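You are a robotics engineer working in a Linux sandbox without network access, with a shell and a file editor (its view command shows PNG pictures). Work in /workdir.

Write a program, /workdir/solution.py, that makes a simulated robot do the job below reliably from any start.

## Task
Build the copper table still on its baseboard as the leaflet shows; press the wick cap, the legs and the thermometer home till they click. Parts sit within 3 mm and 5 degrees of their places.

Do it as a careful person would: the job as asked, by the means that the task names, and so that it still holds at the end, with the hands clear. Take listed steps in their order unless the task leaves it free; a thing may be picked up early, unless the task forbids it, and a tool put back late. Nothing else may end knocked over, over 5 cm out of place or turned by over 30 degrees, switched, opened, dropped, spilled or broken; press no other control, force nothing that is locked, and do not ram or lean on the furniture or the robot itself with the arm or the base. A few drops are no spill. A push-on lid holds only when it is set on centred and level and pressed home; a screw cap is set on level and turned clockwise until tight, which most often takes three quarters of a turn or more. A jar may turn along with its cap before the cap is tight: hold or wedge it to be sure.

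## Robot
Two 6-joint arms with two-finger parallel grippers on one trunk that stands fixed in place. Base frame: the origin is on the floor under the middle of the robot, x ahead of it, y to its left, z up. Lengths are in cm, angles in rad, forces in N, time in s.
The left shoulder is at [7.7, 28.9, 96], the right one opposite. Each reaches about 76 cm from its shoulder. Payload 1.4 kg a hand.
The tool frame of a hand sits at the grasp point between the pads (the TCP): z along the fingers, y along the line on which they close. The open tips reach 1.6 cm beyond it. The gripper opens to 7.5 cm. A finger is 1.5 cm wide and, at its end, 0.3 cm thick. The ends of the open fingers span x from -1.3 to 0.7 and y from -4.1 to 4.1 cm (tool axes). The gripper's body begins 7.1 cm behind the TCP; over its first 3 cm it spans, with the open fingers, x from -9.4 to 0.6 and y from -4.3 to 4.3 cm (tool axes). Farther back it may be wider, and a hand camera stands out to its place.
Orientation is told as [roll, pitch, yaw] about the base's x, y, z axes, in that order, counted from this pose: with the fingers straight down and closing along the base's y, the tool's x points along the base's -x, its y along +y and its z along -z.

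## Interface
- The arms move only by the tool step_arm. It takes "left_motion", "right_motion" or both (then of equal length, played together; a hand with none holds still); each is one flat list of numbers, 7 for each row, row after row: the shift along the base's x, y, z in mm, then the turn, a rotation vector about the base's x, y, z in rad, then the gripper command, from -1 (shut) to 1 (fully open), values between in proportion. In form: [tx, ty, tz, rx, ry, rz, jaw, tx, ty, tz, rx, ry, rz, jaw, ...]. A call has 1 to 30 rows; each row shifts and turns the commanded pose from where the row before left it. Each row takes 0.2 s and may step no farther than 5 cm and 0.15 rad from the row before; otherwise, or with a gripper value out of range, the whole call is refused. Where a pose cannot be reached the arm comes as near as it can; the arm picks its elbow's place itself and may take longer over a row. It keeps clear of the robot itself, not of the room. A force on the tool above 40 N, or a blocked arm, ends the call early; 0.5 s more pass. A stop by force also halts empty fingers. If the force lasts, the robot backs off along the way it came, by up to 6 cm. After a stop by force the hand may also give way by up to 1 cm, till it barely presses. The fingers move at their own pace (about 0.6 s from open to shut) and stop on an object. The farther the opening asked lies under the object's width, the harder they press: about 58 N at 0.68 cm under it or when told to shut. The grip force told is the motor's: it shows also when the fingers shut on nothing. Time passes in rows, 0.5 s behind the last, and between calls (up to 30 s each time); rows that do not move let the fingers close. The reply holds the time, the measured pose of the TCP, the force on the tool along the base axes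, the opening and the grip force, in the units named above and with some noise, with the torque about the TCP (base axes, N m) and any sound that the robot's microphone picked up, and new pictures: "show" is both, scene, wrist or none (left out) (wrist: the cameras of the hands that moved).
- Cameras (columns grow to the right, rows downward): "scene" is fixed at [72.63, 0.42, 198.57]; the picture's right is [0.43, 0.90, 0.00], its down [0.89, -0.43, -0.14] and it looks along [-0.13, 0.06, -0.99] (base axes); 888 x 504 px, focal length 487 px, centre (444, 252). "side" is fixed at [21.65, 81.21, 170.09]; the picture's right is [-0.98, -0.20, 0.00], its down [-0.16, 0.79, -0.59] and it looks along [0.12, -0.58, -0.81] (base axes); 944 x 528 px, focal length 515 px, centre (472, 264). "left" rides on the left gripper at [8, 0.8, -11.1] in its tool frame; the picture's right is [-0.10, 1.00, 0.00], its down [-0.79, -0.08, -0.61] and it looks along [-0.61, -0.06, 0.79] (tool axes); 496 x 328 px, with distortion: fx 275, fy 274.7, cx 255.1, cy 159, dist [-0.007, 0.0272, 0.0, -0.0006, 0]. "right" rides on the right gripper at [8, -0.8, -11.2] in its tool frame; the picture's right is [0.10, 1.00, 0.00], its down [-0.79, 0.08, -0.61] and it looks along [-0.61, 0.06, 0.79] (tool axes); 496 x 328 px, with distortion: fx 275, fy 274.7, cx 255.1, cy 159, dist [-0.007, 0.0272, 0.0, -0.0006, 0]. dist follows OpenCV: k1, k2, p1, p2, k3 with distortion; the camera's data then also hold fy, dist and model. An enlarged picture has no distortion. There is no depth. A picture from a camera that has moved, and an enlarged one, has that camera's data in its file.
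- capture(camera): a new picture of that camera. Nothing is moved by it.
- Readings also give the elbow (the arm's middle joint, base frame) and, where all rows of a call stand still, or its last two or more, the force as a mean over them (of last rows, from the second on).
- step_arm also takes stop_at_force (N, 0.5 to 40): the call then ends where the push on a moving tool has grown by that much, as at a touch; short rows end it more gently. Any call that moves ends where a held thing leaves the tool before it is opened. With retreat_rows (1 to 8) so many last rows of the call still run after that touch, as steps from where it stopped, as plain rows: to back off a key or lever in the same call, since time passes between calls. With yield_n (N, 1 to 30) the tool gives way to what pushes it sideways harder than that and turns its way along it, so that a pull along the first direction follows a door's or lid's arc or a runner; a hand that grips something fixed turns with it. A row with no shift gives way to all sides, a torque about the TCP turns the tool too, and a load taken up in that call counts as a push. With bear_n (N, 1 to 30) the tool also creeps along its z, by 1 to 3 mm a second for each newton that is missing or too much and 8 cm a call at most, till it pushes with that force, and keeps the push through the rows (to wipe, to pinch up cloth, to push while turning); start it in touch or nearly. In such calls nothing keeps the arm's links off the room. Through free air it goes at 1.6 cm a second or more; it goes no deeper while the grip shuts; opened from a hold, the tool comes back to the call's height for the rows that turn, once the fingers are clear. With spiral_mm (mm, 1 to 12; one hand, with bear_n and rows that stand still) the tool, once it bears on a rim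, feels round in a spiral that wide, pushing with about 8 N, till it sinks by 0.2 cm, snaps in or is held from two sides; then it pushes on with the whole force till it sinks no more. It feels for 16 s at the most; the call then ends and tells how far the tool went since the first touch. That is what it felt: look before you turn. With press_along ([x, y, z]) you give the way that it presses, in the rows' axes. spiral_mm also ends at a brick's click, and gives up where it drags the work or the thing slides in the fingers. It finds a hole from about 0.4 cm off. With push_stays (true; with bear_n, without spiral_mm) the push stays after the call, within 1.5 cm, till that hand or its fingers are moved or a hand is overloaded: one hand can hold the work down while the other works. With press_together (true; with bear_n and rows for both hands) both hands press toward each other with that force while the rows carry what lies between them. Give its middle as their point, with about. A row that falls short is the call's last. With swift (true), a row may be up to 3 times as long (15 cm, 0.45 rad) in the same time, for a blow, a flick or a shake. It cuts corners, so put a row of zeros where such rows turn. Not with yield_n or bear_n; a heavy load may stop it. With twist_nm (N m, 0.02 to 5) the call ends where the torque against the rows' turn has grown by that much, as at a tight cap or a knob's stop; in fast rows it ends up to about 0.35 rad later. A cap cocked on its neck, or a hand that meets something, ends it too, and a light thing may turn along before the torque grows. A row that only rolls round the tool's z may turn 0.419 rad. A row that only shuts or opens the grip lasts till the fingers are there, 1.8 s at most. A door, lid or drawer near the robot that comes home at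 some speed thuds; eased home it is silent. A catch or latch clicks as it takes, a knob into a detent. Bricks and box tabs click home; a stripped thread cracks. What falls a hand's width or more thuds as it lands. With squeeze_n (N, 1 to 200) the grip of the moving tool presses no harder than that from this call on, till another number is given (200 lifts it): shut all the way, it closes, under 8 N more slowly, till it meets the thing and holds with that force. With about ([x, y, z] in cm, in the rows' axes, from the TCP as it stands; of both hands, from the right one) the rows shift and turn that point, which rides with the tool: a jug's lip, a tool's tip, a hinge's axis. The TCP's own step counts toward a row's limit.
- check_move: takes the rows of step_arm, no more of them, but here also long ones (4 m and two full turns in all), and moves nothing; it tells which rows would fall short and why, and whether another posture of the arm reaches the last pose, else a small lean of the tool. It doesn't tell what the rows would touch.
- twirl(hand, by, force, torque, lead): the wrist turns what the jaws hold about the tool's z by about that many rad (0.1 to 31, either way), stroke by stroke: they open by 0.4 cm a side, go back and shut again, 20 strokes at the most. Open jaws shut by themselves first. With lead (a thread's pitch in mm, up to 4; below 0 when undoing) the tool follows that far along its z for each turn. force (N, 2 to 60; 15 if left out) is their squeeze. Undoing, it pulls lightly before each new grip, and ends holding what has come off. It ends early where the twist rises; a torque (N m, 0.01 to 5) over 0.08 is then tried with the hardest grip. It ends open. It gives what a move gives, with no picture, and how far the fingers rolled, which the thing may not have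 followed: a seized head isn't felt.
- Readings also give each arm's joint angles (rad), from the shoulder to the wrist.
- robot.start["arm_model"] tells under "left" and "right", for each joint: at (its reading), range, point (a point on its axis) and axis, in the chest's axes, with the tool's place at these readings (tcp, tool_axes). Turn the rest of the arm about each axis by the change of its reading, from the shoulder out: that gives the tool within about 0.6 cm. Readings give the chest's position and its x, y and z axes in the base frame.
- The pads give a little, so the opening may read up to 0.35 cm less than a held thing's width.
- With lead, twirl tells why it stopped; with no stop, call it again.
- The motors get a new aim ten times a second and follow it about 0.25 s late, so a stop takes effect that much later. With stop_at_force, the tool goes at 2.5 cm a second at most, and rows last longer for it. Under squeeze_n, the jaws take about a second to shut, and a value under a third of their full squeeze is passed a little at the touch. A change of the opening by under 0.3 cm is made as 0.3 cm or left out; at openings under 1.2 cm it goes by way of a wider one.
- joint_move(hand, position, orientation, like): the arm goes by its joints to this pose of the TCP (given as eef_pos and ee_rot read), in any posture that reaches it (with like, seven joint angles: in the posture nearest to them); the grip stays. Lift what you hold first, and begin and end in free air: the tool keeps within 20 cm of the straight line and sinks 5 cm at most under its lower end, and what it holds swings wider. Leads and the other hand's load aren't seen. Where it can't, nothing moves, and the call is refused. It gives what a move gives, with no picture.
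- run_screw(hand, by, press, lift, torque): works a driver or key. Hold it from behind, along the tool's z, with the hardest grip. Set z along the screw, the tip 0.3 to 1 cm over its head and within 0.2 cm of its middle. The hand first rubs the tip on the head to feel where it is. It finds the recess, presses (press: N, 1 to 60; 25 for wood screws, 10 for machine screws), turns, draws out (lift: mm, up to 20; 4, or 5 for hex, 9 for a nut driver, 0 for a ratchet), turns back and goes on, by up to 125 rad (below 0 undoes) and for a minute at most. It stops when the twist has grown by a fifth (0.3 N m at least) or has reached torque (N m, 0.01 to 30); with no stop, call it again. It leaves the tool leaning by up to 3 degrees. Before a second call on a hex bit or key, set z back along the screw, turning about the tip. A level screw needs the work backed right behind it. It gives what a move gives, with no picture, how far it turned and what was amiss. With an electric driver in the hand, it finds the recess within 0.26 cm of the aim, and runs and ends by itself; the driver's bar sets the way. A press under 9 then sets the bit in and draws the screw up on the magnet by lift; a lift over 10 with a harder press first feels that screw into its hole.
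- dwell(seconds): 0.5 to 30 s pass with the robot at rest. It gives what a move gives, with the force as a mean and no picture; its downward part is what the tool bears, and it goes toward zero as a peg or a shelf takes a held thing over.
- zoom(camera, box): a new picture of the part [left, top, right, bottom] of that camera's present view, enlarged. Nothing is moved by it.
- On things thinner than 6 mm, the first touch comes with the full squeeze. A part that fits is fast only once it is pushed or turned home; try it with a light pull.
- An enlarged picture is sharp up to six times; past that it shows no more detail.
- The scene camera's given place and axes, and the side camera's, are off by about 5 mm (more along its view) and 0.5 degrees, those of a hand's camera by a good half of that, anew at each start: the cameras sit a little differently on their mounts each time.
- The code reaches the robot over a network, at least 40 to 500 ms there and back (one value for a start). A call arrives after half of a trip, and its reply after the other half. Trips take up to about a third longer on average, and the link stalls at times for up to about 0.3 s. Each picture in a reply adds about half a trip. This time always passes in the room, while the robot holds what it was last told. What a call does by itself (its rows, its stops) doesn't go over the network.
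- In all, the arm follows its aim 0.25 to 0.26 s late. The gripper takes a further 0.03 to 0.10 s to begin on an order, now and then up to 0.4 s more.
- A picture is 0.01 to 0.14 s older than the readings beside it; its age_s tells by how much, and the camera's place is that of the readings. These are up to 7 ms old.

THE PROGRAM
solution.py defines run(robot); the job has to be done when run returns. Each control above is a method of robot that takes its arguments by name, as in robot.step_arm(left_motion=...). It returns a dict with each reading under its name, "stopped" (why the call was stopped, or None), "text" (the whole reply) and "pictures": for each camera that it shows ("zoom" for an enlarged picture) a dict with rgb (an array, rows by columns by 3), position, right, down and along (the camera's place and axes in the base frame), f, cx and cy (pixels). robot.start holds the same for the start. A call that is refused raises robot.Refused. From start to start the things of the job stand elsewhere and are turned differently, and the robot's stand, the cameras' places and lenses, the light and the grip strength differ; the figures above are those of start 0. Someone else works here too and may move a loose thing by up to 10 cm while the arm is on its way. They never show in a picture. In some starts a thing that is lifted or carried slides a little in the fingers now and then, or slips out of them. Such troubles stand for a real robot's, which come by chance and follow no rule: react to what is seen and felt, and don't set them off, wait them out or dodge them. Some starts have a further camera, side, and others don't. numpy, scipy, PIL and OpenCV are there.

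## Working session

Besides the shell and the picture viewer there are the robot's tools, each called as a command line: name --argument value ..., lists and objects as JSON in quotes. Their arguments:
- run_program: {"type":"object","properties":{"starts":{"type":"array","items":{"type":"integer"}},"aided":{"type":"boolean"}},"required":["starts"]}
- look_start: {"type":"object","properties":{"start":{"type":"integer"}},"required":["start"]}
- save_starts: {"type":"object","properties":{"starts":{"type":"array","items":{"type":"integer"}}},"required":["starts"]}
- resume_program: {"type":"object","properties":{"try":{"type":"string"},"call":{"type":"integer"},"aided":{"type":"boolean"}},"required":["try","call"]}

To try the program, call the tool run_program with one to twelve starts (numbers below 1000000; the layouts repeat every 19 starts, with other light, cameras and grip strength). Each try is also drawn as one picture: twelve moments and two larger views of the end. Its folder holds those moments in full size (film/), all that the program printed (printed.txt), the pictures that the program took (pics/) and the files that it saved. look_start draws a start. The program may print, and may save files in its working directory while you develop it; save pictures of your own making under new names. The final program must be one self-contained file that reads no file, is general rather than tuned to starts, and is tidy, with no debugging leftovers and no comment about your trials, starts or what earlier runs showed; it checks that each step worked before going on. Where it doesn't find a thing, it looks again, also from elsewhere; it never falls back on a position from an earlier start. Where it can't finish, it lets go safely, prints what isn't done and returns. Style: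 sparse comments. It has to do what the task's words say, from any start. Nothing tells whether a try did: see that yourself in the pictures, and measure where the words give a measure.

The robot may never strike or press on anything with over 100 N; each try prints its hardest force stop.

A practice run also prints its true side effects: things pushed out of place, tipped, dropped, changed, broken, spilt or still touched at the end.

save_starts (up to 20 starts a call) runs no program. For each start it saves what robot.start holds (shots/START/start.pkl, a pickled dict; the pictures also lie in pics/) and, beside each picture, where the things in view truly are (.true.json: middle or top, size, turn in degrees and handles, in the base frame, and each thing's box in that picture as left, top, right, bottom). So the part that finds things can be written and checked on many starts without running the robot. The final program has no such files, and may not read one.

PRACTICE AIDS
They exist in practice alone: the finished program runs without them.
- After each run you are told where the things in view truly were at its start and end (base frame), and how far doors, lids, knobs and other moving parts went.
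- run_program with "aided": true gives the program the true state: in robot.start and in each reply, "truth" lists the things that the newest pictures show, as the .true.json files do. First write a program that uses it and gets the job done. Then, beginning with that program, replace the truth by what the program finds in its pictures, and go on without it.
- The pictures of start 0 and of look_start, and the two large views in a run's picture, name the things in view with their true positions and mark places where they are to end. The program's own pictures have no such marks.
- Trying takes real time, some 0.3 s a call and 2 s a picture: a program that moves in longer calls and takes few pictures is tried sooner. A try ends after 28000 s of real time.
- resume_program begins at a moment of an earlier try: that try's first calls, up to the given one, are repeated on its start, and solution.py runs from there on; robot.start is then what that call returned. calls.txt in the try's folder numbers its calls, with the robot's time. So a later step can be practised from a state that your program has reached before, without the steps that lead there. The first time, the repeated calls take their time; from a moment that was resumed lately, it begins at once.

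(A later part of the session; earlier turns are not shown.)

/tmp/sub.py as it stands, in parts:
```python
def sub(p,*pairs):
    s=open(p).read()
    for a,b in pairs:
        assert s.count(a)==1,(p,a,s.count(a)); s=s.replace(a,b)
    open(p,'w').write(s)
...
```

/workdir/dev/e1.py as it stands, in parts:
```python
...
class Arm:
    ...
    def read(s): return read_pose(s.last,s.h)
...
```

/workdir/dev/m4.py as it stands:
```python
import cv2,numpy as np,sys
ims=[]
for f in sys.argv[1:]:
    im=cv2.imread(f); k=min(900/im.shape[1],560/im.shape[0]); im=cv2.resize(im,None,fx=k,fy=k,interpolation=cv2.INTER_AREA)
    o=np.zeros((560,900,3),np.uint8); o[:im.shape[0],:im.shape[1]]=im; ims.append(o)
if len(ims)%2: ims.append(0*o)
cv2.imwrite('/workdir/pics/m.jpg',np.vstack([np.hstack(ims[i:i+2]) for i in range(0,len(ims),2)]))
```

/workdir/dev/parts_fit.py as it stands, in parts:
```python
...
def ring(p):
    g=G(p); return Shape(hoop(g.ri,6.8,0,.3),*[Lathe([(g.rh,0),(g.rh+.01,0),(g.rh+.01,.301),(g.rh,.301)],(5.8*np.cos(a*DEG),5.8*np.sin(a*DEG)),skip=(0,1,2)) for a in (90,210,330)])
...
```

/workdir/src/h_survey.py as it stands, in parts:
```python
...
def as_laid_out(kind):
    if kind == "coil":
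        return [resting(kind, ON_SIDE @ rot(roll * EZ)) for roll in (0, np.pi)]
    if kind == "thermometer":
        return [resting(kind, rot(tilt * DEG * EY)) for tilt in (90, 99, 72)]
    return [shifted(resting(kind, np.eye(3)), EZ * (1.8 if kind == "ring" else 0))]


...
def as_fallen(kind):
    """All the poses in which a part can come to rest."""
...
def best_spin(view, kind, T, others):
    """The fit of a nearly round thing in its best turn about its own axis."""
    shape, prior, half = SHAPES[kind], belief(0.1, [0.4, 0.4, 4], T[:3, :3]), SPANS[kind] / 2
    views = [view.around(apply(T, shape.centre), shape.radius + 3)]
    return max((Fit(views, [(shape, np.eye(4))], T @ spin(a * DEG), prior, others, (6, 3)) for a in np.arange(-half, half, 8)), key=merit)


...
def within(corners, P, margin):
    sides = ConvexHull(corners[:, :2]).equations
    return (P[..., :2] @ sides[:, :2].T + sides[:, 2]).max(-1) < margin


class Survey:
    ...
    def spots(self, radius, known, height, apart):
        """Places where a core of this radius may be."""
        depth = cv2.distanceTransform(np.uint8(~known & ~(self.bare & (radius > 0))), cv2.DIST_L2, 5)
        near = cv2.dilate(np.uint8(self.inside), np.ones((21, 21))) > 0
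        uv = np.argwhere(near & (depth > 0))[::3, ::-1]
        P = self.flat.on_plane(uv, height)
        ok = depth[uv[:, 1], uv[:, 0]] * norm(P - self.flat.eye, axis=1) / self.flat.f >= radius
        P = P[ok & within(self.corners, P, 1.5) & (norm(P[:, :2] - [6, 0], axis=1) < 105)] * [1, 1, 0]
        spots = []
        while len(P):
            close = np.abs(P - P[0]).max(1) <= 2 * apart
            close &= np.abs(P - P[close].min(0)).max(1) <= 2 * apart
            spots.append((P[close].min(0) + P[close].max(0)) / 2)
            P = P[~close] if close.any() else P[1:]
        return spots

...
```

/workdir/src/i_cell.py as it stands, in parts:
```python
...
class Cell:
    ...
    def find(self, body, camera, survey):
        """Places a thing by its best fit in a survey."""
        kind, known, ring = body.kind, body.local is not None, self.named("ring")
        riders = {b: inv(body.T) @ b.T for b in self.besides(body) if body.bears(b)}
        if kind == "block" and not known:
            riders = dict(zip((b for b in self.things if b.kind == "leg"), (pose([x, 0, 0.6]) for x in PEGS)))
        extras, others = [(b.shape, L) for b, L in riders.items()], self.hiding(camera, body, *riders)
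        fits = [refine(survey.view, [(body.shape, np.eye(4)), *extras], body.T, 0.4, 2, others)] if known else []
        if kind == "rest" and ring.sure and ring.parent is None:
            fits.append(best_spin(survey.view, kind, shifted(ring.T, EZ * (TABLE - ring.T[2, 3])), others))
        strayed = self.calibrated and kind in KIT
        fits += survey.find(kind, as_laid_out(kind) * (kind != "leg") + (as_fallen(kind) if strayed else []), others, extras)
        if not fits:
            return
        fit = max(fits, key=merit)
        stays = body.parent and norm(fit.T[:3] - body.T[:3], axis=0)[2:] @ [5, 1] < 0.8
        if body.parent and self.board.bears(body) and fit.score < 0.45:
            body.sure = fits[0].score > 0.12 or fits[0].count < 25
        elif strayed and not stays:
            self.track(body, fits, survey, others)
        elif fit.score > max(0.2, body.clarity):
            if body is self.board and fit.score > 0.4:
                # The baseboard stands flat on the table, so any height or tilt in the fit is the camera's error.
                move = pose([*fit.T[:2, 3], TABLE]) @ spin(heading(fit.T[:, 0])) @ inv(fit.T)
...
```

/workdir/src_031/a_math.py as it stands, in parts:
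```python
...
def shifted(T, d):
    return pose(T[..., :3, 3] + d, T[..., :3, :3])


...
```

```bash
cd /workdir; python3 - <<'EOF'
exec(open('/workdir/dev/sub.py').read())
sub('src/i_cell.py',
('''        if kind == "rest" and ring.sure and ring.parent is None:
            fits.append(best_spin(survey.view, kind, shifted(ring.T, EZ * (TABLE - ring.T[2, 3])), others))
        strayed = self.calibrated and kind in KIT
        fits += survey.find(kind, as_laid_out(kind) * (kind != "leg") + (as_fallen(kind) if strayed else []), others, extras)
''','''        strayed = self.calibrated and kind in KIT
        if kind == "rest" and ring.sure and ring.parent is None and ring.T[2, 3] > TABLE + 1:
            fits.append(best_spin(survey.view, kind, shifted(ring.T, EZ * (TABLE - ring.T[2, 3])), others))
        else:
            fits += survey.find(kind, as_laid_out(kind) * (kind != "leg") + (as_fallen(kind) if strayed else []), others, extras)
'''))
sub('src/h_survey.py',('''        P = P[ok & within(self.corners, P, 1.5) & (norm(P[:, :2] - [6, 0], axis=1) < 105)] * [1, 1, 0]
''','''        P = P[ok & within(self.corners, P, 1.5) & (P[:, 0] > 8) & (norm(P[:, :2] - [6, 0], axis=1) < 105)] * [1, 1, 0]
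'''))
EOF
sed -n '/STEP head/,/STEP thermo/p' runs/030_start85/log.txt | cut -c1-170
```

```text
[662 1123s] STEP head 0 real 1993 cpu 398 mem 259
[662 1123s]   choose head 0.79 right lean 48 z 8.7
[664 1131s]     seek#469 spot head score 0.57 n 139 strain 0.2 [ 0.5  0.4 -0.3 -0.1  0.1  0.8]
[667 1134s]     seek#470 spot head score 0.46 n 218 strain 0.1 [ 0.4  0.3 -0.2 -0.   0.1 -0. ]
[668 1136s]    trim [ 1.8 -0.2  1.5 -0.2 -0.8 -0.3]
[669 1137s]    trim [ 0.6 -0.3 -0.4 -0.3 -0.5 -0.3]
[673 1142s]     seek#471 gauge head score 0.47 n 213 strain 2.3 [-0.7 -0.2 -0.3  1.2  0.5  2.7]
[673 1142s]   took head w 2.18 local [ 0.3  0.4 -0.7 -3.3 -0.5 -0.7]
[676 1148s]     seek#472 gauge head score 0.57 n 215 strain 0.4 [-0.3 -0.1 -0.4  0.3 -0.9  0.9]
[676 1148s]   carried head w 2.18 lean 47
[677 1154s]   post left
[678 1154s]     seek#473 register sieve score 0.00 n 0 strain 0.0 [0. 0. 0. 0. 0. 0.]
[679 1154s]     seek#474 register sieve score 0.64 n 276 strain 0.6 [ 0.1  0.2 -0.4 -0.2  0.1  0. ]
[679 1154s]     seek#475 gauge head score 0.56 n 213 strain 0.3 [-0.2  0.3 -0.1 -0.1 -0.4  0.3]
[680 1154s]     seek#476 register sieve score 0.52 n 740 strain 0.1 [-0.2  0.1  0.2 -0.   0.   0. ]
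[681 1154s]     seek#477 register sieve score 0.61 n 863 strain 2.4 [ 0.  -0.5 -1.2 -0.4 -0.1 -0. ]
[681 1154s]     seek#478 measure head score 0.50 n 380 strain 3.7 [ 2.3  0.7  1.7 -0.9 -0.2  0.5]
[681 1154s]    measure [ 3.3 -1.5 43.1 -1.4 -1.3  1.9]
[682 1163s]    trim [ 0.3  0.2  0.2  0.  -0.6 -0.5]
[683 1165s]    trim [-0.7 -0.3  2.4 -0.1 -0.2 -0.4]
[684 1165s]     seek#479 register sieve score 0.00 n 0 strain 0.0 [0. 0. 0. 0. 0. 0.]
[685 1165s]     seek#480 register sieve score 0.66 n 309 strain 0.2 [ 0.1  0.5  0.1 -0.1  0.1 -0. ]
[685 1165s]     seek#481 gauge head score 0.56 n 212 strain 0.1 [-0.2 -0.1  0.1  0.1 -0.2 -0.1]
[686 1165s]     seek#482 register sieve score 0.52 n 676 strain 0.3 [-0.1 -0.2  0.3  0.1  0.1  0.1]
[687 1165s]     seek#483 register sieve score 0.59 n 878 strain 0.4 [ 0.1 -0.4 -1.1 -0.1 -0.  -0. ]
[687 1165s]     seek#484 measure head score 0.54 n 425 strain 0.5 [-0.4  0.1 -0.4 -0.4  0.1 -0.2]
[687 1165s]    measure [-0.8 -0.6 40.7 -0.4 -0.4 -0.7]
[688 1173s]    trim [-0.4  0.5 -0.5 -0.3 -0.3 -0.6]
[689 1173s]     seek#485 register sieve score 0.00 n 0 strain 0.0 [0. 0. 0. 0. 0. 0.]
[690 1173s]     seek#486 register sieve score 0.66 n 312 strain 0.1 [ 0.1 -0.   0.  -0.   0.1  0. ]
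[690 1173s]     seek#487 gauge head score 0.56 n 213 strain 0.5 [-0.6  0.3  0.2  0.  -0.1 -0.1]
[691 1173s]     seek#488 register sieve score 0.51 n 693 strain 0.1 [ 0.1 -0.1 -0.1  0.1  0.   0. ]
[692 1173s]     seek#489 register sieve score 0.59 n 864 strain 0.2 [ 0.2 -0.4 -0.7 -0.  -0.  -0. ]
[692 1173s]     seek#490 measure head score 0.53 n 421 strain 0.2 [ 0.4  0.2  1.  -0.  -0.1  0. ]
[692 1173s]    measure [-0.5  1.  37.6 -0.3 -0.4 -0.7]
[693 1180s]    trim [ 0.3  1.  -0.5 -0.5 -0.7 -0.3]
[694 1180s]     seek#491 register sieve score 0.00 n 0 strain 0.0 [0. 0. 0. 0. 0. 0.]
[695 1180s]     seek#492 register sieve score 0.65 n 312 strain 0.1 [ 0.   0.3  0.1 -0.   0.   0. ]
[695 1180s]     seek#493 gauge head score 0.57 n 213 strain 0.6 [ 0.3 -0.6 -0.2 -0.1 -0.4  0. ]
[696 1180s]     seek#494 register sieve score 0.52 n 687 strain 0.0 [-0.1  0.   0.1 -0.  -0.   0. ]
[697 1180s]     seek#495 register sieve score 0.60 n 862 strain 0.0 [-0.  -0.1 -0.3  0.  -0.  -0. ]
[697 1180s]     seek#496 measure head score 0.52 n 419 strain 0.1 [-0.4  0.3 -0.1 -0.   0.2 -0. ]
[697 1180s]    measure [ 0.6  0.7 35.3 -0.6 -0.9 -0.3]
[698 1188s]    trim [-0.5  1.1 -2.  -0.2 -0.4  0.1]
[699 1188s]     seek#497 register sieve score 0.00 n 0 strain 0.0 [0. 0. 0. 0. 0. 0.]
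[700 1188s]     seek#498 register sieve score 0.65 n 314 strain 0.0 [-0.   0.1 -0.   0.   0.   0. ]
[700 1188s]     seek#499 gauge head score 0.57 n 213 strain 0.1 [-0.   0.3  0.1  0.1 -0.1 -0. ]
[701 1188s]     seek#500 register sieve score 0.52 n 681 strain 0.1 [ 0.  -0.1  0.3 -0.   0.1  0.1]
[702 1188s]     seek#501 register sieve score 0.59 n 853 strain 0.0 [ 0.1 -0.1 -0.2 -0.   0.  -0. ]
[702 1188s]     seek#502 measure head score 0.54 n 414 strain 0.1 [ 0.3 -0.6  0.  -0.   0.1 -0.1]
[702 1188s]    measure [-0.   0.9 33.6 -0.2 -0.4 -0. ]
[703 1196s]    trim [-0.5  0.8 -0.2  0.5 -0.1  0.1]
[704 1196s]     seek#503 register sieve score 0.00 n 0 strain 0.0 [0. 0. 0. 0. 0. 0.]
[705 1196s]     seek#504 register sieve score 0.66 n 312 strain 0.0 [-0.1  0.1  0.  -0.   0.   0. ]
[705 1196s]     seek#505 gauge head score 0.57 n 213 strain 0.0 [-0.2 -0.1 -0.1  0.  -0.   0.1]
[706 1196s]     seek#506 register sieve score 0.55 n 659 strain 0.1 [-0.3 -0.1  0.4  0.  -0.1 -0. ]
[707 1196s]     seek#507 register sieve score 0.60 n 878 strain 0.0 [ 0.1  0.   0.  -0.   0.   0. ]
[707 1196s]     seek#508 measure head score 0.54 n 413 strain 0.0 [ 0.   0.2 -0.1 -0.1  0.  -0.1]
[707 1196s]    measure [-0.5  0.8 35.1  0.4 -0.1  0. ]
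[708 1204s]    trim [-0.4 -0.6  0.8  0.5 -0.1 -0.1]
[709 1204s]     seek#509 register sieve score 0.00 n 0 strain 0.0 [0. 0. 0. 0. 0. 0.]
[710 1204s]     seek#510 register sieve score 0.65 n 314 strain 0.0 [ 0.1  0.1 -0.  -0.   0.   0. ]
[710 1204s]     seek#511 gauge head score 0.59 n 214 strain 0.0 [-0.1 -0.1 -0.2 -0.1 -0.  -0. ]
[711 1204s]     seek#512 register sieve score 0.55 n 667 strain 0.0 [ 0.1 -0.   0.  -0.  -0.  -0.1]
[712 1204s]     seek#513 register sieve score 0.59 n 884 strain 0.0 [ 0.1 -0.  -0.1 -0.   0.   0. ]
[712 1204s]     seek#514 measure head score 0.54 n 419 strain 0.0 [-0.  -0.1  0.  -0.  -0.   0.1]
[712 1204s]    measure [-0.6 -0.8 36.1  0.4 -0.1 -0.1]
[714 1212s]    lower True 1.31 F [3.5, 2.6, -0.3]
[715 1216s]    trim [-1.8  0.  -0.1  0.2  0.7  0.2]
[716 1216s]     seek#515 register sieve score 0.00 n 0 strain 0.0 [0. 0. 0. 0. 0. 0.]
[717 1216s]     seek#516 register sieve score 0.69 n 273 strain 0.0 [ 0.   0.1  0.1 -0.  -0.   0. ]
[717 1216s]     seek#517 gauge head score 0.58 n 214 strain 0.1 [ 0.1  0.2  0.4  0.1 -0.2 -0.1]
[718 1216s]     seek#518 register sieve score 0.52 n 701 strain 0.0 [-0.1  0.   0.2 -0.  -0.  -0.1]
[719 1216s]     seek#519 register sieve score 0.58 n 770 strain 0.1 [-0.1 -0.1 -0.   0.  -0.1 -0. ]
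[719 1216s]     seek#520 measure head score 0.51 n 422 strain 0.1 [ 0.3  0.   0.1 -0.1 -0.1  0. ]
[719 1216s]    measure [-1.   0.3 19.2  0.2  0.4  0.2]
[720 1224s]    trim [-0.7 -0.3  0.1  0.2  0.5  0.1]
[721 1224s]     seek#521 register sieve score 0.00 n 0 strain 0.0 [0. 0. 0. 0. 0. 0.]
[722 1224s]     seek#522 register sieve score 0.68 n 270 strain 0.0 [-0.1  0.1  0.  -0.  -0.   0. ]
[722 1224s]     seek#523 gauge head score 0.58 n 214 strain 0.0 [ 0.1 -0.1 -0.   0.  -0.1  0. ]
[723 1224s]     seek#524 register sieve score 0.51 n 705 strain 0.1 [ 0.1 -0.1  0.1  0.   0.  -0.1]
[724 1224s]     seek#525 register sieve score 0.59 n 755 strain 0.1 [-0.  -0.1 -0.4 -0.  -0.  -0. ]
[724 1224s]     seek#526 measure head score 0.53 n 424 strain 0.1 [-0.1  0.1 -0.  -0.1 -0.1 -0.1]
[724 1224s]    measure [-0.5 -0.3 16.9  0.   0.3  0. ]
[728 1234s]    lower False 1.69 F [3.7, 2.6, 1.8]
[729 1234s]     seek#527 register sieve score 0.00 n 0 strain 0.0 [0. 0. 0. 0. 0. 0.]
[730 1234s]     seek#528 register sieve score 0.60 n 222 strain 0.1 [ 0.2  0.1 -0.3 -0.1  0.   0. ]
[730 1234s]     seek#529 gauge head score 0.58 n 211 strain 3.9 [-0.4  0.2  0.2 -2.5  1.3 -0.3]
[731 1234s]     seek#530 register sieve score 0.52 n 705 strain 0.0 [-0.   0.1  0.1 -0.  -0.  -0. ]
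[732 1234s]     seek#531 register sieve score 0.60 n 725 strain 0.1 [-0.2 -0.1 -0.3 -0.  -0.1 -0. ]
[732 1234s]     seek#532 measure head score 0.46 n 358 strain 1.2 [ 0.3 -0.3 -0.3 -0.2  0.1 -0.7]
[732 1234s]    measure [ 2.6 -1.7 12.1 -1.8  0.6 -1.1]
[733 1242s]    bear 3 dev [ 1.  -0.3 -0.9 -0.1 -0.1 -0.3] F [-2.0, -2.7, 3.6] [0.03, 0.07, 0.06] lean 47
[734 1242s]     seek#533 register sieve score 0.00 n 0 strain 0.0 [0. 0. 0. 0. 0. 0.]
[735 1242s]     seek#534 register sieve score 0.65 n 212 strain 0.0 [-0.1  0.2 -0.1 -0.   0.   0. ]
[735 1242s]     seek#535 gauge head score 0.59 n 215 strain 0.7 [ 0.3 -0.4 -0.1 -0.7  0.5 -0.2]
[736 1242s]     seek#536 register sieve score 0.52 n 724 strain 0.1 [-0.2 -0.1  0.1  0.   0.   0.1]
[737 1242s]     seek#537 register sieve score 0.59 n 746 strain 0.0 [-0.  0. -0. -0. -0. -0.]
[737 1242s]     seek#538 measure head score 0.44 n 362 strain 0.7 [-0.6  1.5  0.7  0.2  0.1  0.1]
[737 1242s]    measure [ 2.6 -1.9 12.1 -2.5  1.1 -1.5]
[738 1251s]    bear 3 dev [-0.2  0.  -0.6  0.1 -0.   0. ] F [1.0, -0.3, 2.8] [0.07, 0.09, 0.02] lean 47
[738 1251s]   enter False
[741 1254s]     seek#539 register sieve score 0.00 n 0 strain 0.0 [0. 0. 0. 0. 0. 0.]
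[742 1254s]     seek#540 register sieve score 0.66 n 275 strain 0.1 [ 0.  -0.3  0.1  0.1  0.   0. ]
[742 1254s]     seek#541 gauge head score 0.60 n 216 strain 0.2 [ 0.2  0.2  0.1 -0.2  0.4 -0.6]
[743 1254s]     seek#542 register sieve score 0.52 n 680 strain 0.2 [ 0.2  0.   0.3 -0.  -0.  -0.1]
[744 1254s]     seek#543 register sieve score 0.61 n 904 strain 0.5 [0.3 0.2 0.9 0.1 0.1 0. ]
[744 1254s]     seek#544 measure head score 0.53 n 381 strain 0.8 [ 0.2 -1.4 -0.2  0.1 -0.2  0.4]
[744 1254s]    measure [ 3.1 -3.  46.5 -2.6  1.1 -1.9]
[746 1263s]    trim [ 0.7 -1.1 -0.7  0.2  0.3  0.1]
[747 1265s]    trim [-0.  -1.1  3.2  0.3  0.1  0.1]
[748 1265s]     seek#545 register sieve score 0.00 n 0 strain 0.0 [0. 0. 0. 0. 0. 0.]
[749 1265s]     seek#546 register sieve score 0.67 n 310 strain 0.0 [-0.1  0.1  0.1  0.   0.   0. ]
[749 1265s]     seek#547 gauge head score 0.59 n 215 strain 0.1 [ 0.   0.3  0.  -0.   0.1 -0.1]
[750 1265s]     seek#548 register sieve score 0.55 n 640 strain 0.0 [-0.2  0.   0.3 -0.   0.  -0. ]
[751 1265s]     seek#549 register sieve score 0.59 n 890 strain 0.0 [-0.   0.   0.1  0.   0.   0. ]
[751 1265s]     seek#550 measure head score 0.53 n 417 strain 0.1 [ 0.   0.  -0.7  0.  -0.1  0.1]
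[751 1265s]    measure [-0.2 -0.9 41.6  0.3  0.2  0.1]
[752 1274s]    trim [-2.   1.4 -1.9  0.8  0.4  0.7]
[753 1274s]     seek#551 register sieve score 0.00 n 0 strain 0.0 [0. 0. 0. 0. 0. 0.]
[754 1274s]     seek#552 register sieve score 0.65 n 313 strain 0.0 [-0.2  0.1 -0.1  0.  -0.   0. ]
[754 1274s]     seek#553 gauge head score 0.58 n 214 strain 0.1 [-0.2  0.1  0.2 -0.   0.  -0.2]
[755 1274s]     seek#554 register sieve score 0.55 n 639 strain 0.0 [ 0.1 -0.  -0.1 -0.  -0.  -0. ]
[756 1274s]     seek#555 register sieve score 0.60 n 864 strain 0.0 [ 0.  -0.  -0.1 -0.   0.   0. ]
[756 1274s]     seek#556 measure head score 0.53 n 408 strain 0.1 [ 0.1  0.   0.1  0.1 -0.2 -0. ]
[756 1274s]    measure [-1.9  1.6 35.4  0.9  0.3  0.6]
[757 1283s]    trim [ 1.3 -0.5  0.1  0.5 -0.2 -0.2]
[758 1283s]     seek#557 register sieve score 0.00 n 0 strain 0.0 [0. 0. 0. 0. 0. 0.]
[759 1283s]     seek#558 register sieve score 0.64 n 316 strain 0.0 [-0.   0.1  0.1  0.   0.   0. ]
[759 1283s]     seek#559 gauge head score 0.59 n 220 strain 2.0 [ 1.1 -0.8 -0.3  0.1 -0.3  0. ]
[760 1283s]     seek#560 register sieve score 0.55 n 643 strain 0.0 [-0.  0. -0. -0. -0. -0.]
[761 1283s]     seek#561 register sieve score 0.60 n 887 strain 0.0 [-0.1  0.1  0.1 -0.  -0.   0. ]
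[761 1283s]     seek#562 measure head score 0.53 n 408 strain 0.4 [-1.2  1.   0.   0.1  0.1  0.1]
[761 1283s]    measure [ 1.6 -0.1 35.9  0.6 -0.5 -0.1]
[762 1291s]    trim [ 1.1 -0.5 -1.1  0.7 -0.5 -0. ]
[763 1291s]     seek#563 register sieve score 0.00 n 0 strain 0.0 [0. 0. 0. 0. 0. 0.]
[764 1291s]     seek#564 register sieve score 0.65 n 315 strain 0.0 [-0.   0.2  0.  -0.  -0.   0. ]
[764 1291s]     seek#565 gauge head score 0.59 n 215 strain 2.3 [-1.1  0.8 -0.4  0.   0.4 -0.2]
[765 1291s]     seek#566 register sieve score 0.55 n 640 strain 0.0 [ 0.  -0.1  0.1  0.1  0.   0. ]
[766 1291s]     seek#567 register sieve score 0.60 n 862 strain 0.0 [-0.   0.   0.1  0.   0.  -0. ]
[766 1291s]     seek#568 measure head score 0.52 n 416 strain 0.6 [ 1.4 -1.2 -0.  -0.  -0.2  0.1]
[766 1291s]    measure [ 0.9 -0.8 34.   0.6 -0.3 -0.1]
[767 1301s]    trim [ 0.5 -0.9 -1.6  0.6 -0.3 -0.1]
[768 1301s]     seek#569 register sieve score 0.00 n 0 strain 0.0 [0. 0. 0. 0. 0. 0.]
[769 1301s]     seek#570 register sieve score 0.66 n 313 strain 0.0 [-0.   0.  -0.1  0.  -0.   0. ]
[769 1301s]     seek#571 gauge head score 0.59 n 215 strain 0.2 [ 0.3 -0.2  0.1 -0.  -0.2 -0.1]
[770 1301s]     seek#572 register sieve score 0.55 n 650 strain 0.0 [-0.   0.  -0.1 -0.  -0.   0. ]
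[771 1301s]     seek#573 register sieve score 0.59 n 877 strain 0.0 [-0.   0.   0.1  0.  -0.   0. ]
[771 1301s]     seek#574 measure head score 0.53 n 407 strain 0.0 [-0.4  0.3  0.1 -0.  -0.   0. ]
[771 1301s]    measure [ 0.7 -0.8 34.1  0.6 -0.5 -0.1]
[772 1310s]    trim [ 0.5 -1.1 -0.4  0.6 -0.5 -0.1]
[773 1310s]     seek#575 register sieve score 0.00 n 0 strain 0.0 [0. 0. 0. 0. 0. 0.]
[774 1310s]     seek#576 register sieve score 0.65 n 313 strain 0.0 [-0.   0.1 -0.1  0.   0.   0. ]
[774 1310s]     seek#577 gauge head score 0.58 n 216 strain 0.3 [ 0.3 -0.4  0.3  0.1 -0.1 -0. ]
[775 1310s]     seek#578 register sieve score 0.56 n 652 strain 0.1 [ 0.1  0.1  0.1 -0.1  0.  -0. ]
[776 1310s]     seek#579 register sieve score 0.59 n 873 strain 0.0 [ 0.1 -0.  -0.1 -0.   0.   0. ]
[776 1310s]     seek#580 measure head score 0.52 n 406 strain 0.1 [-0.4  0.4 -0.3  0.   0.1 -0. ]
[776 1310s]    measure [ 0.4 -1.  35.2  0.7 -0.5 -0.2]
[778 1319s]    lower True 1.22 F [2.4, 2.6, -0.7]
[779 1323s]    trim [-2.8 -1.  -0.2  0.5  0.3  0.3]
[780 1323s]     seek#581 register sieve score 0.00 n 0 strain 0.0 [0. 0. 0. 0. 0. 0.]
[781 1323s]     seek#582 register sieve score 0.68 n 271 strain 0.0 [-0.   0.1  0.   0.   0.   0. ]
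[781 1323s]     seek#583 gauge head score 0.59 n 215 strain 0.4 [-0.4  0.5 -0.1  0.1  0.  -0.1]
[782 1323s]     seek#584 register sieve score 0.53 n 709 strain 0.0 [ 0.1  0.  -0.2  0.   0.  -0. ]
[783 1323s]     seek#585 register sieve score 0.59 n 753 strain 0.1 [-0.   0.1  0.1 -0.  -0.  -0.1]
[783 1323s]     seek#586 measure head score 0.50 n 413 strain 0.6 [-0.   0.2 -0.2 -0.3 -0.4  0. ]
[783 1323s]    measure [-2.9 -0.4 18.3  0.3 -0.1  0.3]
[784 1333s]    trim [-1.7 -1.  -1.5 -0.  -0.2  0.2]
[785 1333s]     seek#587 register sieve score 0.00 n 0 strain 0.0 [0. 0. 0. 0. 0. 0.]
[786 1333s]     seek#588 register sieve score 0.69 n 270 strain 0.0 [ 0.1  0.   0.1 -0.   0.   0. ]
[786 1333s]     seek#589 gauge head score 0.59 n 215 strain 0.2 [ 0.2 -0.2 -0.  -0.  -0.2 -0.1]
[787 1333s]     seek#590 register sieve score 0.50 n 703 strain 0.2 [ 0.3 -0.1 -0.1  0.1  0.1  0. ]
[788 1333s]     seek#591 register sieve score 0.60 n 719 strain 0.0 [ 0.  -0.1 -0.4 -0.  -0.  -0. ]
[788 1333s]     seek#592 measure head score 0.52 n 416 strain 0.3 [-0.2  0.3  0.4  0.2  0.3 -0. ]
[788 1333s]    measure [-1.5 -0.8 16.   0.2 -0.1  0. ]
[789 1342s]    trim [-1.3 -1.1 -2.6 -0.1  0.1 -0. ]
[790 1342s]     seek#593 register sieve score 0.00 n 0 strain 0.0 [0. 0. 0. 0. 0. 0.]
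[791 1342s]     seek#594 register sieve score 0.62 n 262 strain 0.1 [-0.   0.1  0.1  0.1 -0.   0. ]
[791 1342s]     seek#595 gauge head score 0.60 n 215 strain 0.0 [ 0.1 -0.   0.1  0.1 -0.   0. ]
[792 1342s]     seek#596 register sieve score 0.50 n 717 strain 0.0 [ 0.1 -0.1  0.2 -0.   0.  -0. ]
[793 1342s]     seek#597 register sieve score 0.61 n 696 strain 0.0 [ 0.  -0.1 -0.2 -0.  -0.  -0. ]
[793 1342s]     seek#598 measure head score 0.48 n 381 strain 0.4 [ 0.  -0.1 -0.2  0.2  0.4  0.1]
[793 1342s]    measure [-1.5 -1.  13.4  0.1  0.4  0. ]
[794 1350s]    trim [ 0.4  0.  -1.   0.3  0.   0. ]
[795 1350s]     seek#599 register sieve score 0.00 n 0 strain 0.0 [0. 0. 0. 0. 0. 0.]
[796 1350s]     seek#600 register sieve score 0.65 n 263 strain 0.1 [ 0.1 -0.  -0.1 -0.1  0.   0. ]
[796 1350s]     seek#601 gauge head score 0.59 n 214 strain 0.1 [-0.2  0.2  0.   0.  -0.  -0.1]
[797 1350s]     seek#602 register sieve score 0.50 n 708 strain 0.3 [ 0.   0.3  0.2 -0.1  0.  -0.1]
[798 1350s]     seek#603 register sieve score 0.61 n 707 strain 0.0 [-0.  -0.1 -0.2 -0.  -0.   0. ]
[798 1350s]     seek#604 measure head score 0.52 n 417 strain 0.1 [ 0.5 -0.3  0.3  0.   0.1 -0. ]
[798 1350s]    measure [ 0.7  0.1 14.9  0.4  0.1 -0.1]
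[802 1359s]    lower True 1.49 F [1.7, 2.0, 0.1]
[803 1359s]     seek#605 register sieve score 0.00 n 0 strain 0.0 [0. 0. 0. 0. 0. 0.]
[804 1359s]     seek#606 register sieve score 0.63 n 146 strain 0.3 [ 0.5 -0.1 -0.2 -0.1  0.1  0.1]
[804 1359s]     seek#607 gauge head score 0.60 n 218 strain 0.1 [ 0.  -0.3 -0.1 -0.2 -0.  -0.1]
[805 1359s]     seek#608 register sieve score 0.50 n 749 strain 0.7 [ 0.   0.3  0.3 -0.2 -0.  -0.1]
[806 1359s]     seek#609 register sieve score 0.62 n 666 strain 0.1 [ 0.1 -0.   0.2  0.   0.1  0. ]
[806 1359s]     seek#610 measure head score 0.45 n 345 strain 0.3 [-0.4  0.1 -0.4  0.   0.3  0.1]
[806 1359s]    measure [0.5 0.1 0.4 0.4 0.1 0. ]
[806 1359s]   enter True
[807 1368s]    bear 3 dev [-0.  -1.  -1.4  0.2  0.1 -0. ] F [0.4, 1.0, 2.9] [-0.08, 0.02, -0.07] lean 50
[808 1370s]    bear 0 dev [ 0.3  0.2  1.   0.1 -0.1 -0. ] F [-1.5, -1.6, -1.2] [-0.01, -0.02, -0.06] lean 50
[809 1370s]     seek#611 register sieve score 0.00 n 0 strain 0.0 [0. 0. 0. 0. 0. 0.]
[810 1370s]     seek#612 register sieve score 0.63 n 145 strain 0.1 [ 0.  -0.1 -0.2 -0.   0.   0. ]
[810 1370s]     seek#613 gauge head score 0.60 n 219 strain 0.1 [ 0.2  0.   0.3 -0.   0.  -0.1]
[811 1370s]     seek#614 register sieve score 0.50 n 749 strain 0.1 [-0.1 -0.1  0.4 -0.1  0.  -0. ]
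[812 1370s]     seek#615 register sieve score 0.62 n 662 strain 0.0 [0.1 0.1 0.1 0.  0.  0. ]
[812 1370s]     seek#616 measure head score 0.45 n 350 strain 0.3 [-0.3  0.7  0.7 -0.1  0.3  0. ]
[812 1370s]    measure [ 0.4  0.3  0.8  0.2  0.3 -0.2]
[812 1370s]   pressed True
[816 1382s]     seek#617 register sieve score 0.65 n 150 strain 0.1 [-0.  -0.   0.2  0.   0.1  0. ]
[817 1382s]     seek#618 register sieve score 0.00 n 0 strain 0.0 [0. 0. 0. 0. 0. 0.]
[818 1382s]     seek#619 register sieve score 0.47 n 670 strain 0.1 [ 0.  -0.2  0.4  0.1  0.   0. ]
[819 1382s]     seek#620 register sieve score 0.59 n 886 strain 0.1 [-0.   0.2 -0.  -0.1  0.   0. ]
[819 1382s]     seek#621 seat head score 0.41 n 565 strain 0.4 [-0.1 -0.3 -0.5 -1.  -0.4 -0.3]
[821 1399s] SEATED head [ 1.  -0.8 -0.3] 0.85
[823 1399s]   glance leaf 0.77 base 0.49 bloc 0.84 ring 0.59 boil 0.61 head 0.41 cool 0.50 siev 0.52 burn 0.38 cap 0.00 coil 0.41 ther 0.48 leg 0.00 leg 0.00 leg 0.00 gla
[825 1399s] STEP thermometer 0 real 2690 cpu 554 mem 259
```

```bash
cd /workdir; F=runs/030_start85/fits; python3 dev/m4.py $F/470.jpg $F/471.jpg $F/472.jpg $F/610.jpg
```

```text
(no output)
```

View /workdir/pics/m.jpg

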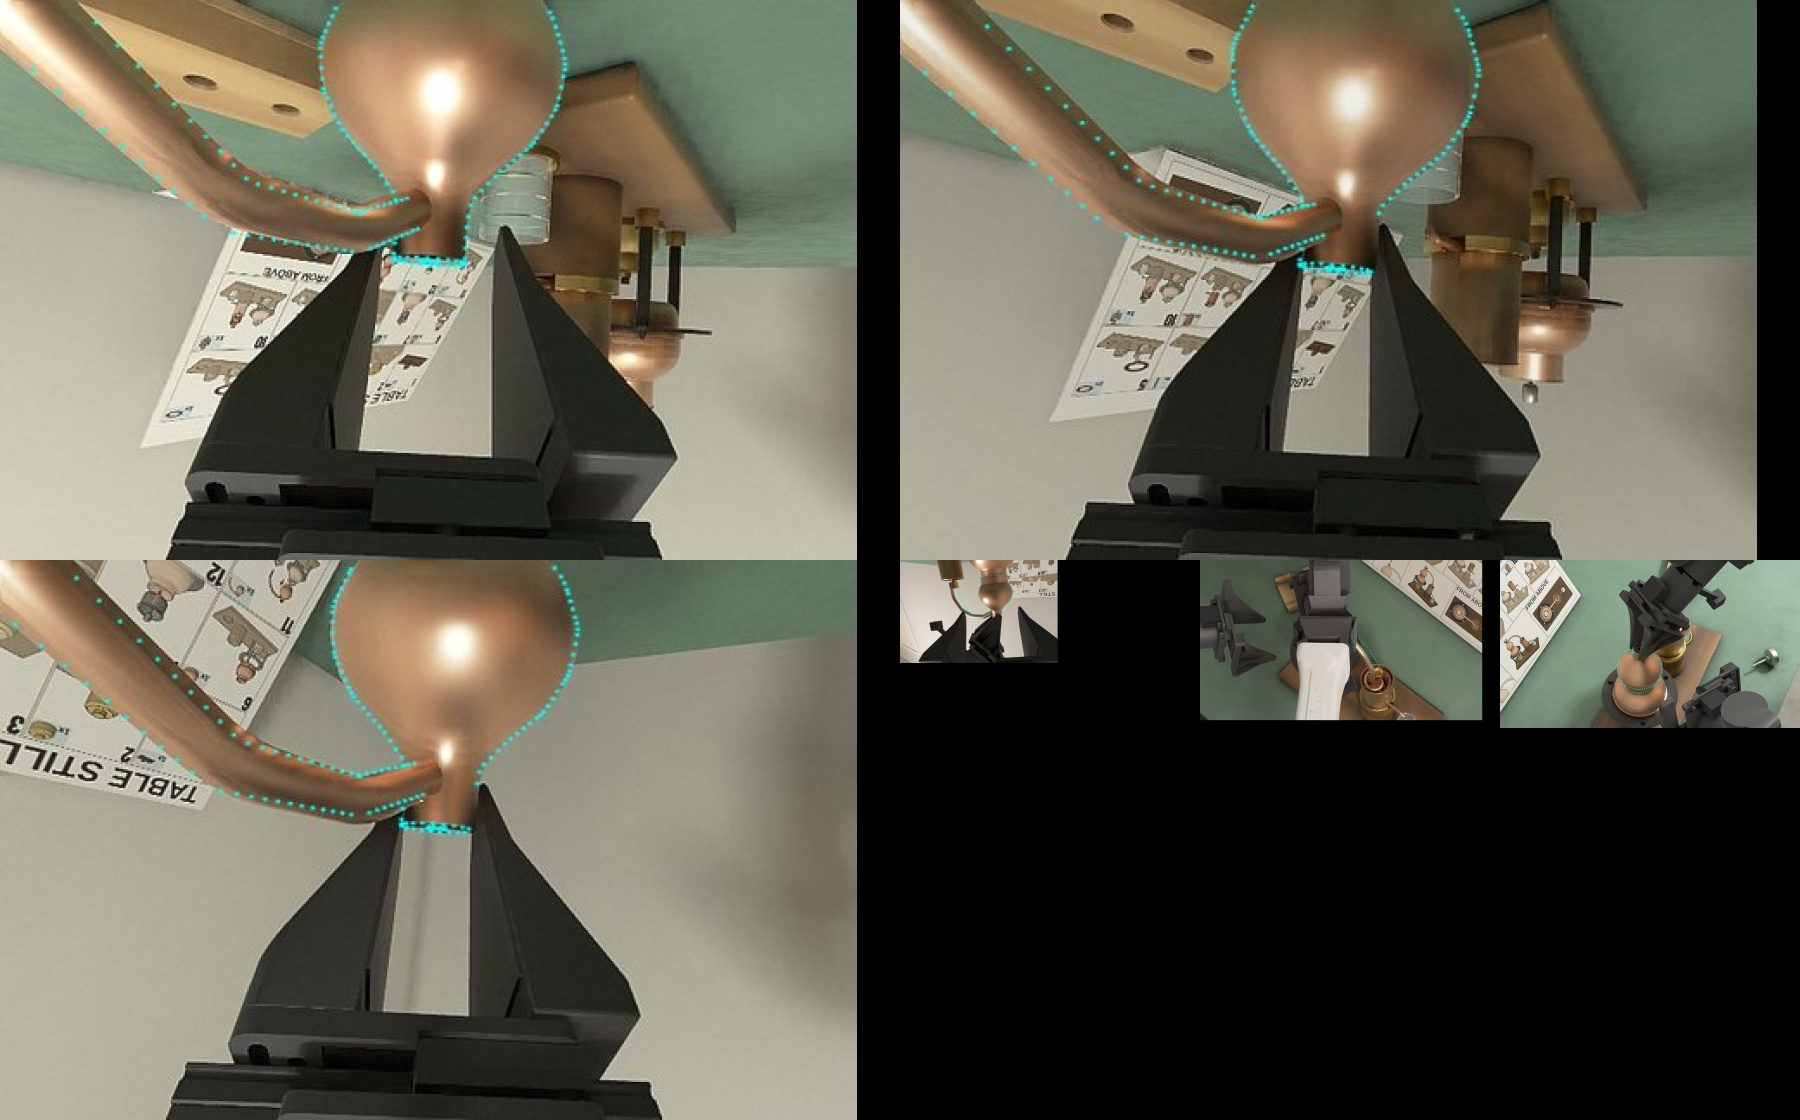

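```bash
cd /workdir; F=runs/030_start85/fits; python3 - <<'EOF'
import cv2,numpy as np
F='/workdir/runs/030_start85/fits/'
a=cv2.imread(F+'604.jpg'); b=cv2.imread(F+'621.jpg'); print(a.shape,b.shape)
w=1900
a=cv2.resize(a,(w,a.shape[0]*w//a.shape[1])); b=cv2.resize(b,(w,b.shape[0]*w//b.shape[1]))
cv2.imwrite('/workdir/pics/m.jpg',np.vstack([a,b]))
EOF
```

```text
(528, 2832, 3) (528, 2832, 3)
```

View /workdir/pics/m.jpg

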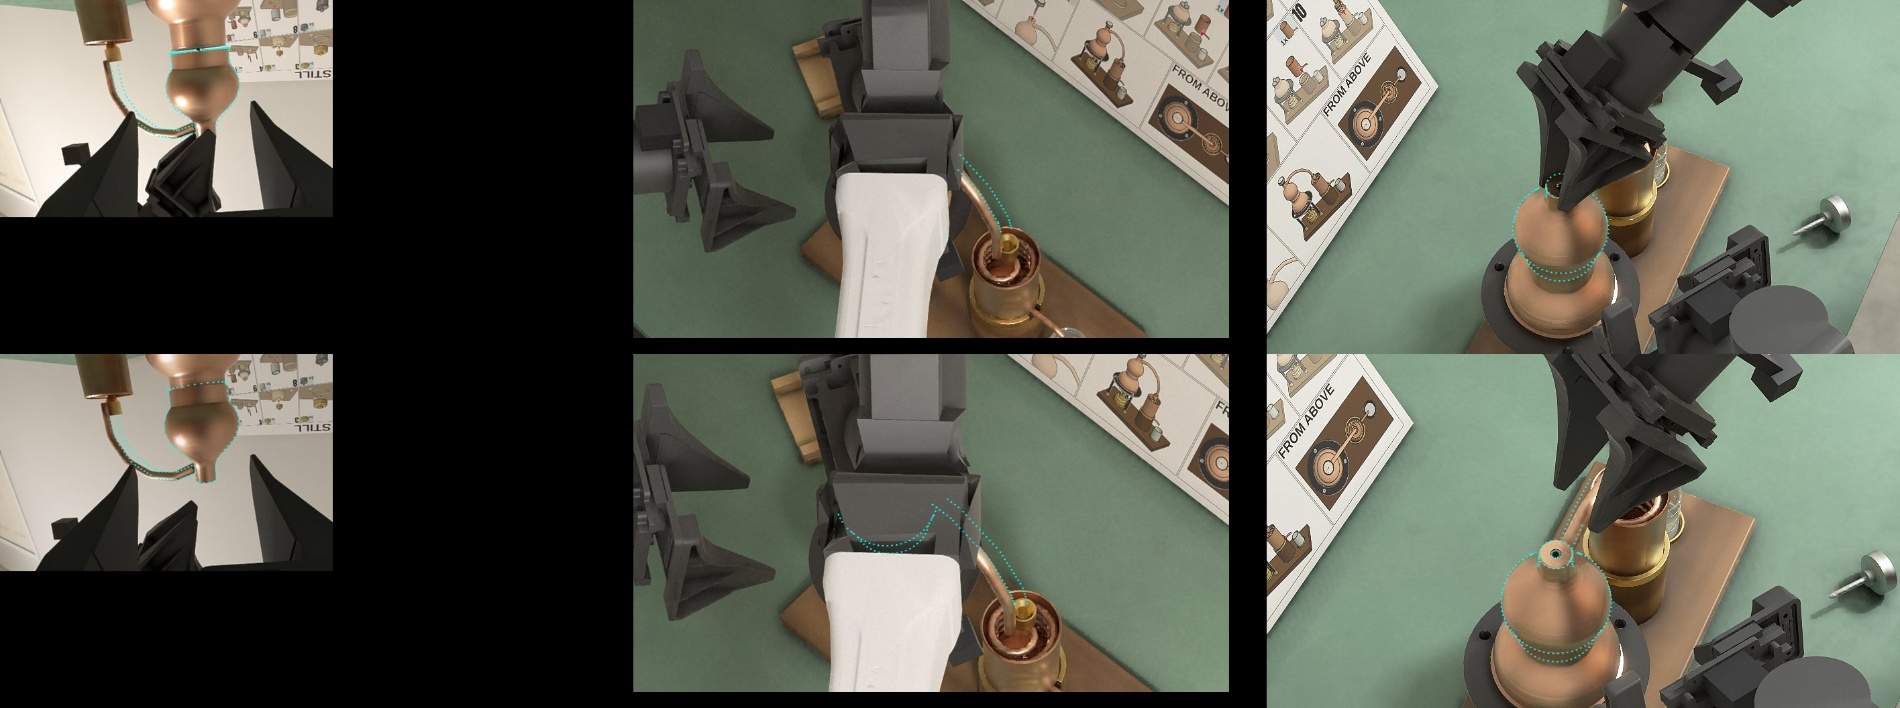

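```bash
cd /workdir; cat dev/legs.py | head -40; cat src/f_arm.py | sed -n 1,110p
```

```text
exec(open('/workdir/dev/bench.py').read())
def stand(j,arm,pic,width=None):
    T=camera_pose(pic)@inv(arm.given_mount); r=j.link.readings
    r[arm.name+'_eef_pos']=T[:3,3]; r[arm.name+'_ee_rot']=Rotation.from_matrix(T[:3,:3]@DOWN).as_euler('xyz')
    if width is not None: r[arm.name+'_grip_width']=width
def serve(j,pics):
    class Rb:
        Refused=Exception
        def zoom(s,**k): return dict(text='',pictures={'zoom':pics.pop(0)})
    j.link.robot=Rb()
def legcases(run):
    L=open('/workdir/runs/%s/log.txt'%run).read().split('\n'); out=[]
    for i,l in enumerate(L):
        m=re.search(r'choose leg \S+ (\w+) lean (\d+) z (\S+)',l)
        if not(m and 'STEP leg' in L[i-1]) or 'spot' not in L[i+1]: continue
        c=dict(run=run,st=int(L[i-1][1:].split()[0]),arm=m.group(1),lean=float(m.group(2)),z=float(m.group(3)),g=[],m=[],end='?',ms=[])
        for l in L[i+1:]:
            if not l.startswith('['): continue
            n=int(l[1:].split()[0])
            if 'took leg' in l: c['w']=float(l.split()[5])
            if '  post ' in l: c['post']=l.split()[-1]
            if 'gauge leg' in l and 'post' not in c and n not in c['g']: c['g'].append(n)
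            if 'register' in l and 'post' in c and len(c['m'])<4: c['m'].append(n)
            if 'SEATED' in l or 'MISHAP' in l or 'STEP' in l: c['end']=l.split('] ',1)[1][:40]; break
        if 'w' in c and c['g'] and c['lean']<60: out.append(c)
    return out
def replay(c,shots=None):
    j=state(c['run'],c['st']); M=picmap(c['run']); arm=j.arms[c['arm']=='right']; other=j.other(arm)
    part=next(p for p in j.parts if p.kind=='leg' and not p.clicked)
    if abs(part.T[2,2])<0.9: return None
    Rr=tool(0,c['lean']*DEG); Gg=pose([0,0,c['z']])@pose(-Rr@PAD,Rr); held=inv(Gg)
    part.parent,part.local,part.width,arm.load,part.gripped=arm,held,c['w'],part,held; out=[]
    def rel():
        ax=part.local[:3,2]; a0=held[:3,2]; ang=np.degrees(np.arctan2(np.cross(a0,ax)[1],a0@ax)); p=apply(inv(part.local),PAD)
        return '(%+.0f° s%+.1f o%.1f)'%(ang,p[2]-c['z'],norm(p[:2]))
    def shot(views):
        if shots is not None: shots.extend(cv2.resize(draw(v.around(part.centre,6),[(part.shape,part.T)],spacing=7),(360,360)) for v in views)
    for i,n in enumerate(c['g']):
        pic=picture(M[n]); stand(j,arm,pic,c['w']); serve(j,[pic]); v=arm.look(part.centre,5)
        seen=j.gauge(arm,[v],*((0.25,4) if i==0 else (0.4,8))); out.append(rel()+('' if seen else '?')); shot([v])

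# ---------------------------------------------------------------- cameras and arms

# For each joint: the dead band of its friction and the slack of its gears (rad), and its stiffness (N m / rad).
FRICTION = np.array([2.2, 11, 4.2, 2.8, 2.8, 2.8]) * 1e-3
SLACK = np.array([2.4, 0.5, 0.3, 0.2, 0.5, 0.7]) * 1e-3
STIFF = np.array([76, 76, 76, 11, 9.5, 9.5])
OPEN = 7.5


class Mishap(Exception):
    """A step did not go as meant."""


class Link:
    """The robot, its newest readings and the clicks that it has heard."""

    def __init__(self, robot):
        self.robot, self.start, self.readings, self.clicks = robot, robot.start, dict(robot.start), 0

    def call(self, control, **arguments):
        try:
            reply = getattr(self.robot, control)(**arguments)
        except self.robot.Refused as refusal:
            raise Mishap("a call was refused: %s" % refusal)
        self.clicks += any(line.startswith("heard") and ("snap" in line or "click" in line) for line in reply["text"].splitlines())
        if control == "step_arm":
            self.readings.update(reply)
        return reply


class Camera:
    """A fixed camera; `drift` corrects its given place."""

    def __init__(self, link, name):
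        self.link, self.name, self.drift, self.before = link, name, np.eye(4), None
        self.lens = View(link.start["pictures"][name])

    def placed(self, given=None):
        return self.drift @ self.lens.T

    def zoom(self, lo, hi):
        pic = self.link.call("zoom", camera=self.name, box=[int(x) for x in (*lo, *hi)])["pictures"]["zoom"]
        return View(pic, self.placed(camera_pose(pic)))

    def look(self, point, radius):
        """An enlarged picture of the room round a point."""
        lens, p = self.lens, apply(inv(self.placed()), point)
        depth = max(p[2], 1.0)
        half = lens.size * np.clip(radius * lens.f * norm(p) / depth ** 2 / lens.size[1], 1 / 12, 0.5)
        middle = np.clip(lens.c + lens.f * p[:2] / depth, half, lens.size - half)
        return self.zoom(middle - half, middle + half)

    def whole(self):
        pic = self.link.call("capture", camera=self.name)["pictures"][self.name]
        return View(pic, self.placed(camera_pose(pic)))

    def mosaic(self, whole):
        """The whole view again, pieced together from nine enlarged pictures."""
        rgb, f, c = cv2.resize(whole.rgb, None, fx=3, fy=3, interpolation=cv2.INTER_CUBIC), 3 * whole.f, 3 * whole.c + 1
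        for corner in itertools.product(range(3), repeat=2):
            lo, hi = whole.size * corner // 3, whole.size * np.add(corner, 1) // 3
            tile, patch = self.zoom(lo, hi), rgb[3 * lo[1]:3 * hi[1], 3 * lo[0]:3 * hi[0]]
            M = np.c_[f / tile.f * np.eye(2), c - f / tile.f * tile.c - 3 * lo]
            sharp = cv2.warpAffine(tile.rgb, M, patch.shape[1::-1], flags=cv2.INTER_CUBIC, borderMode=cv2.BORDER_REPLICATE)
            light, own = (cv2.blur(np.float32(image), (41, 41), borderType=cv2.BORDER_REFLECT) + 4 for image in (patch, sharp))
            patch[:] = np.clip(sharp * light / own + 0.5, 0, 255)
        return View(dict(rgb=rgb, f=f, cx=c[0] + 0.5, cy=c[1] + 0.5), whole.T)


def sag(q):
    """How far the links bend under their own weight, unseen by the motors."""
    upper, fore, hand = np.moveaxis(np.sin(np.cumsum(q[..., 1:4], -1) - [0, CRANK, CRANK]), -1, 0)
    sideways = 0.3 * np.sin(q[..., 4]) * np.cos(q[..., 1:4].sum(-1) - CRANK)
    return DEG * np.stack([0 * hand, 0.43 * upper + 0.26 * (fore - 1), 0.36 * (fore - 1) + 0.15 * hand, 0.6 * hand, sideways, 0 * hand], -1)


class Arm(Camera):
    """Works in true poses: `bias`, `mount` and `drift` correct what the motors and the camera's data tell.

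    `lead` is how far each joint's command is ahead of its motor, `loose` how far its link is.
    """

    def __init__(self, link, name):
        super().__init__(link, name)
        self.jaw, self.stand, self.load, self.refuge, self.shunned = OPEN, np.eye(4), None, None, []
        self.bias, self.lead, self.loose = np.zeros((3, 6))
        self.mount = self.given_mount = inv(read_pose(link.start, name)) @ self.lens.T

    def motors(self, given=None):
        read = read_pose(self.link.readings, self.name) if given is None else given @ inv(self.given_mount)
        return inverse(self.name, read)[0]

    def true(self, raw):
        return raw + self.bias + sag(raw)

    def raw(self, q):
        return q - self.bias - sag(q - self.bias)

    @property
    def q(self):
        return self.true(self.motors() + self.loose)

    @property
    def T(self):
        return self.drift @ forward(self.name, self.q)

    @property
    def width(self):
        return self.link.readings[self.name + "_grip_width"]
```

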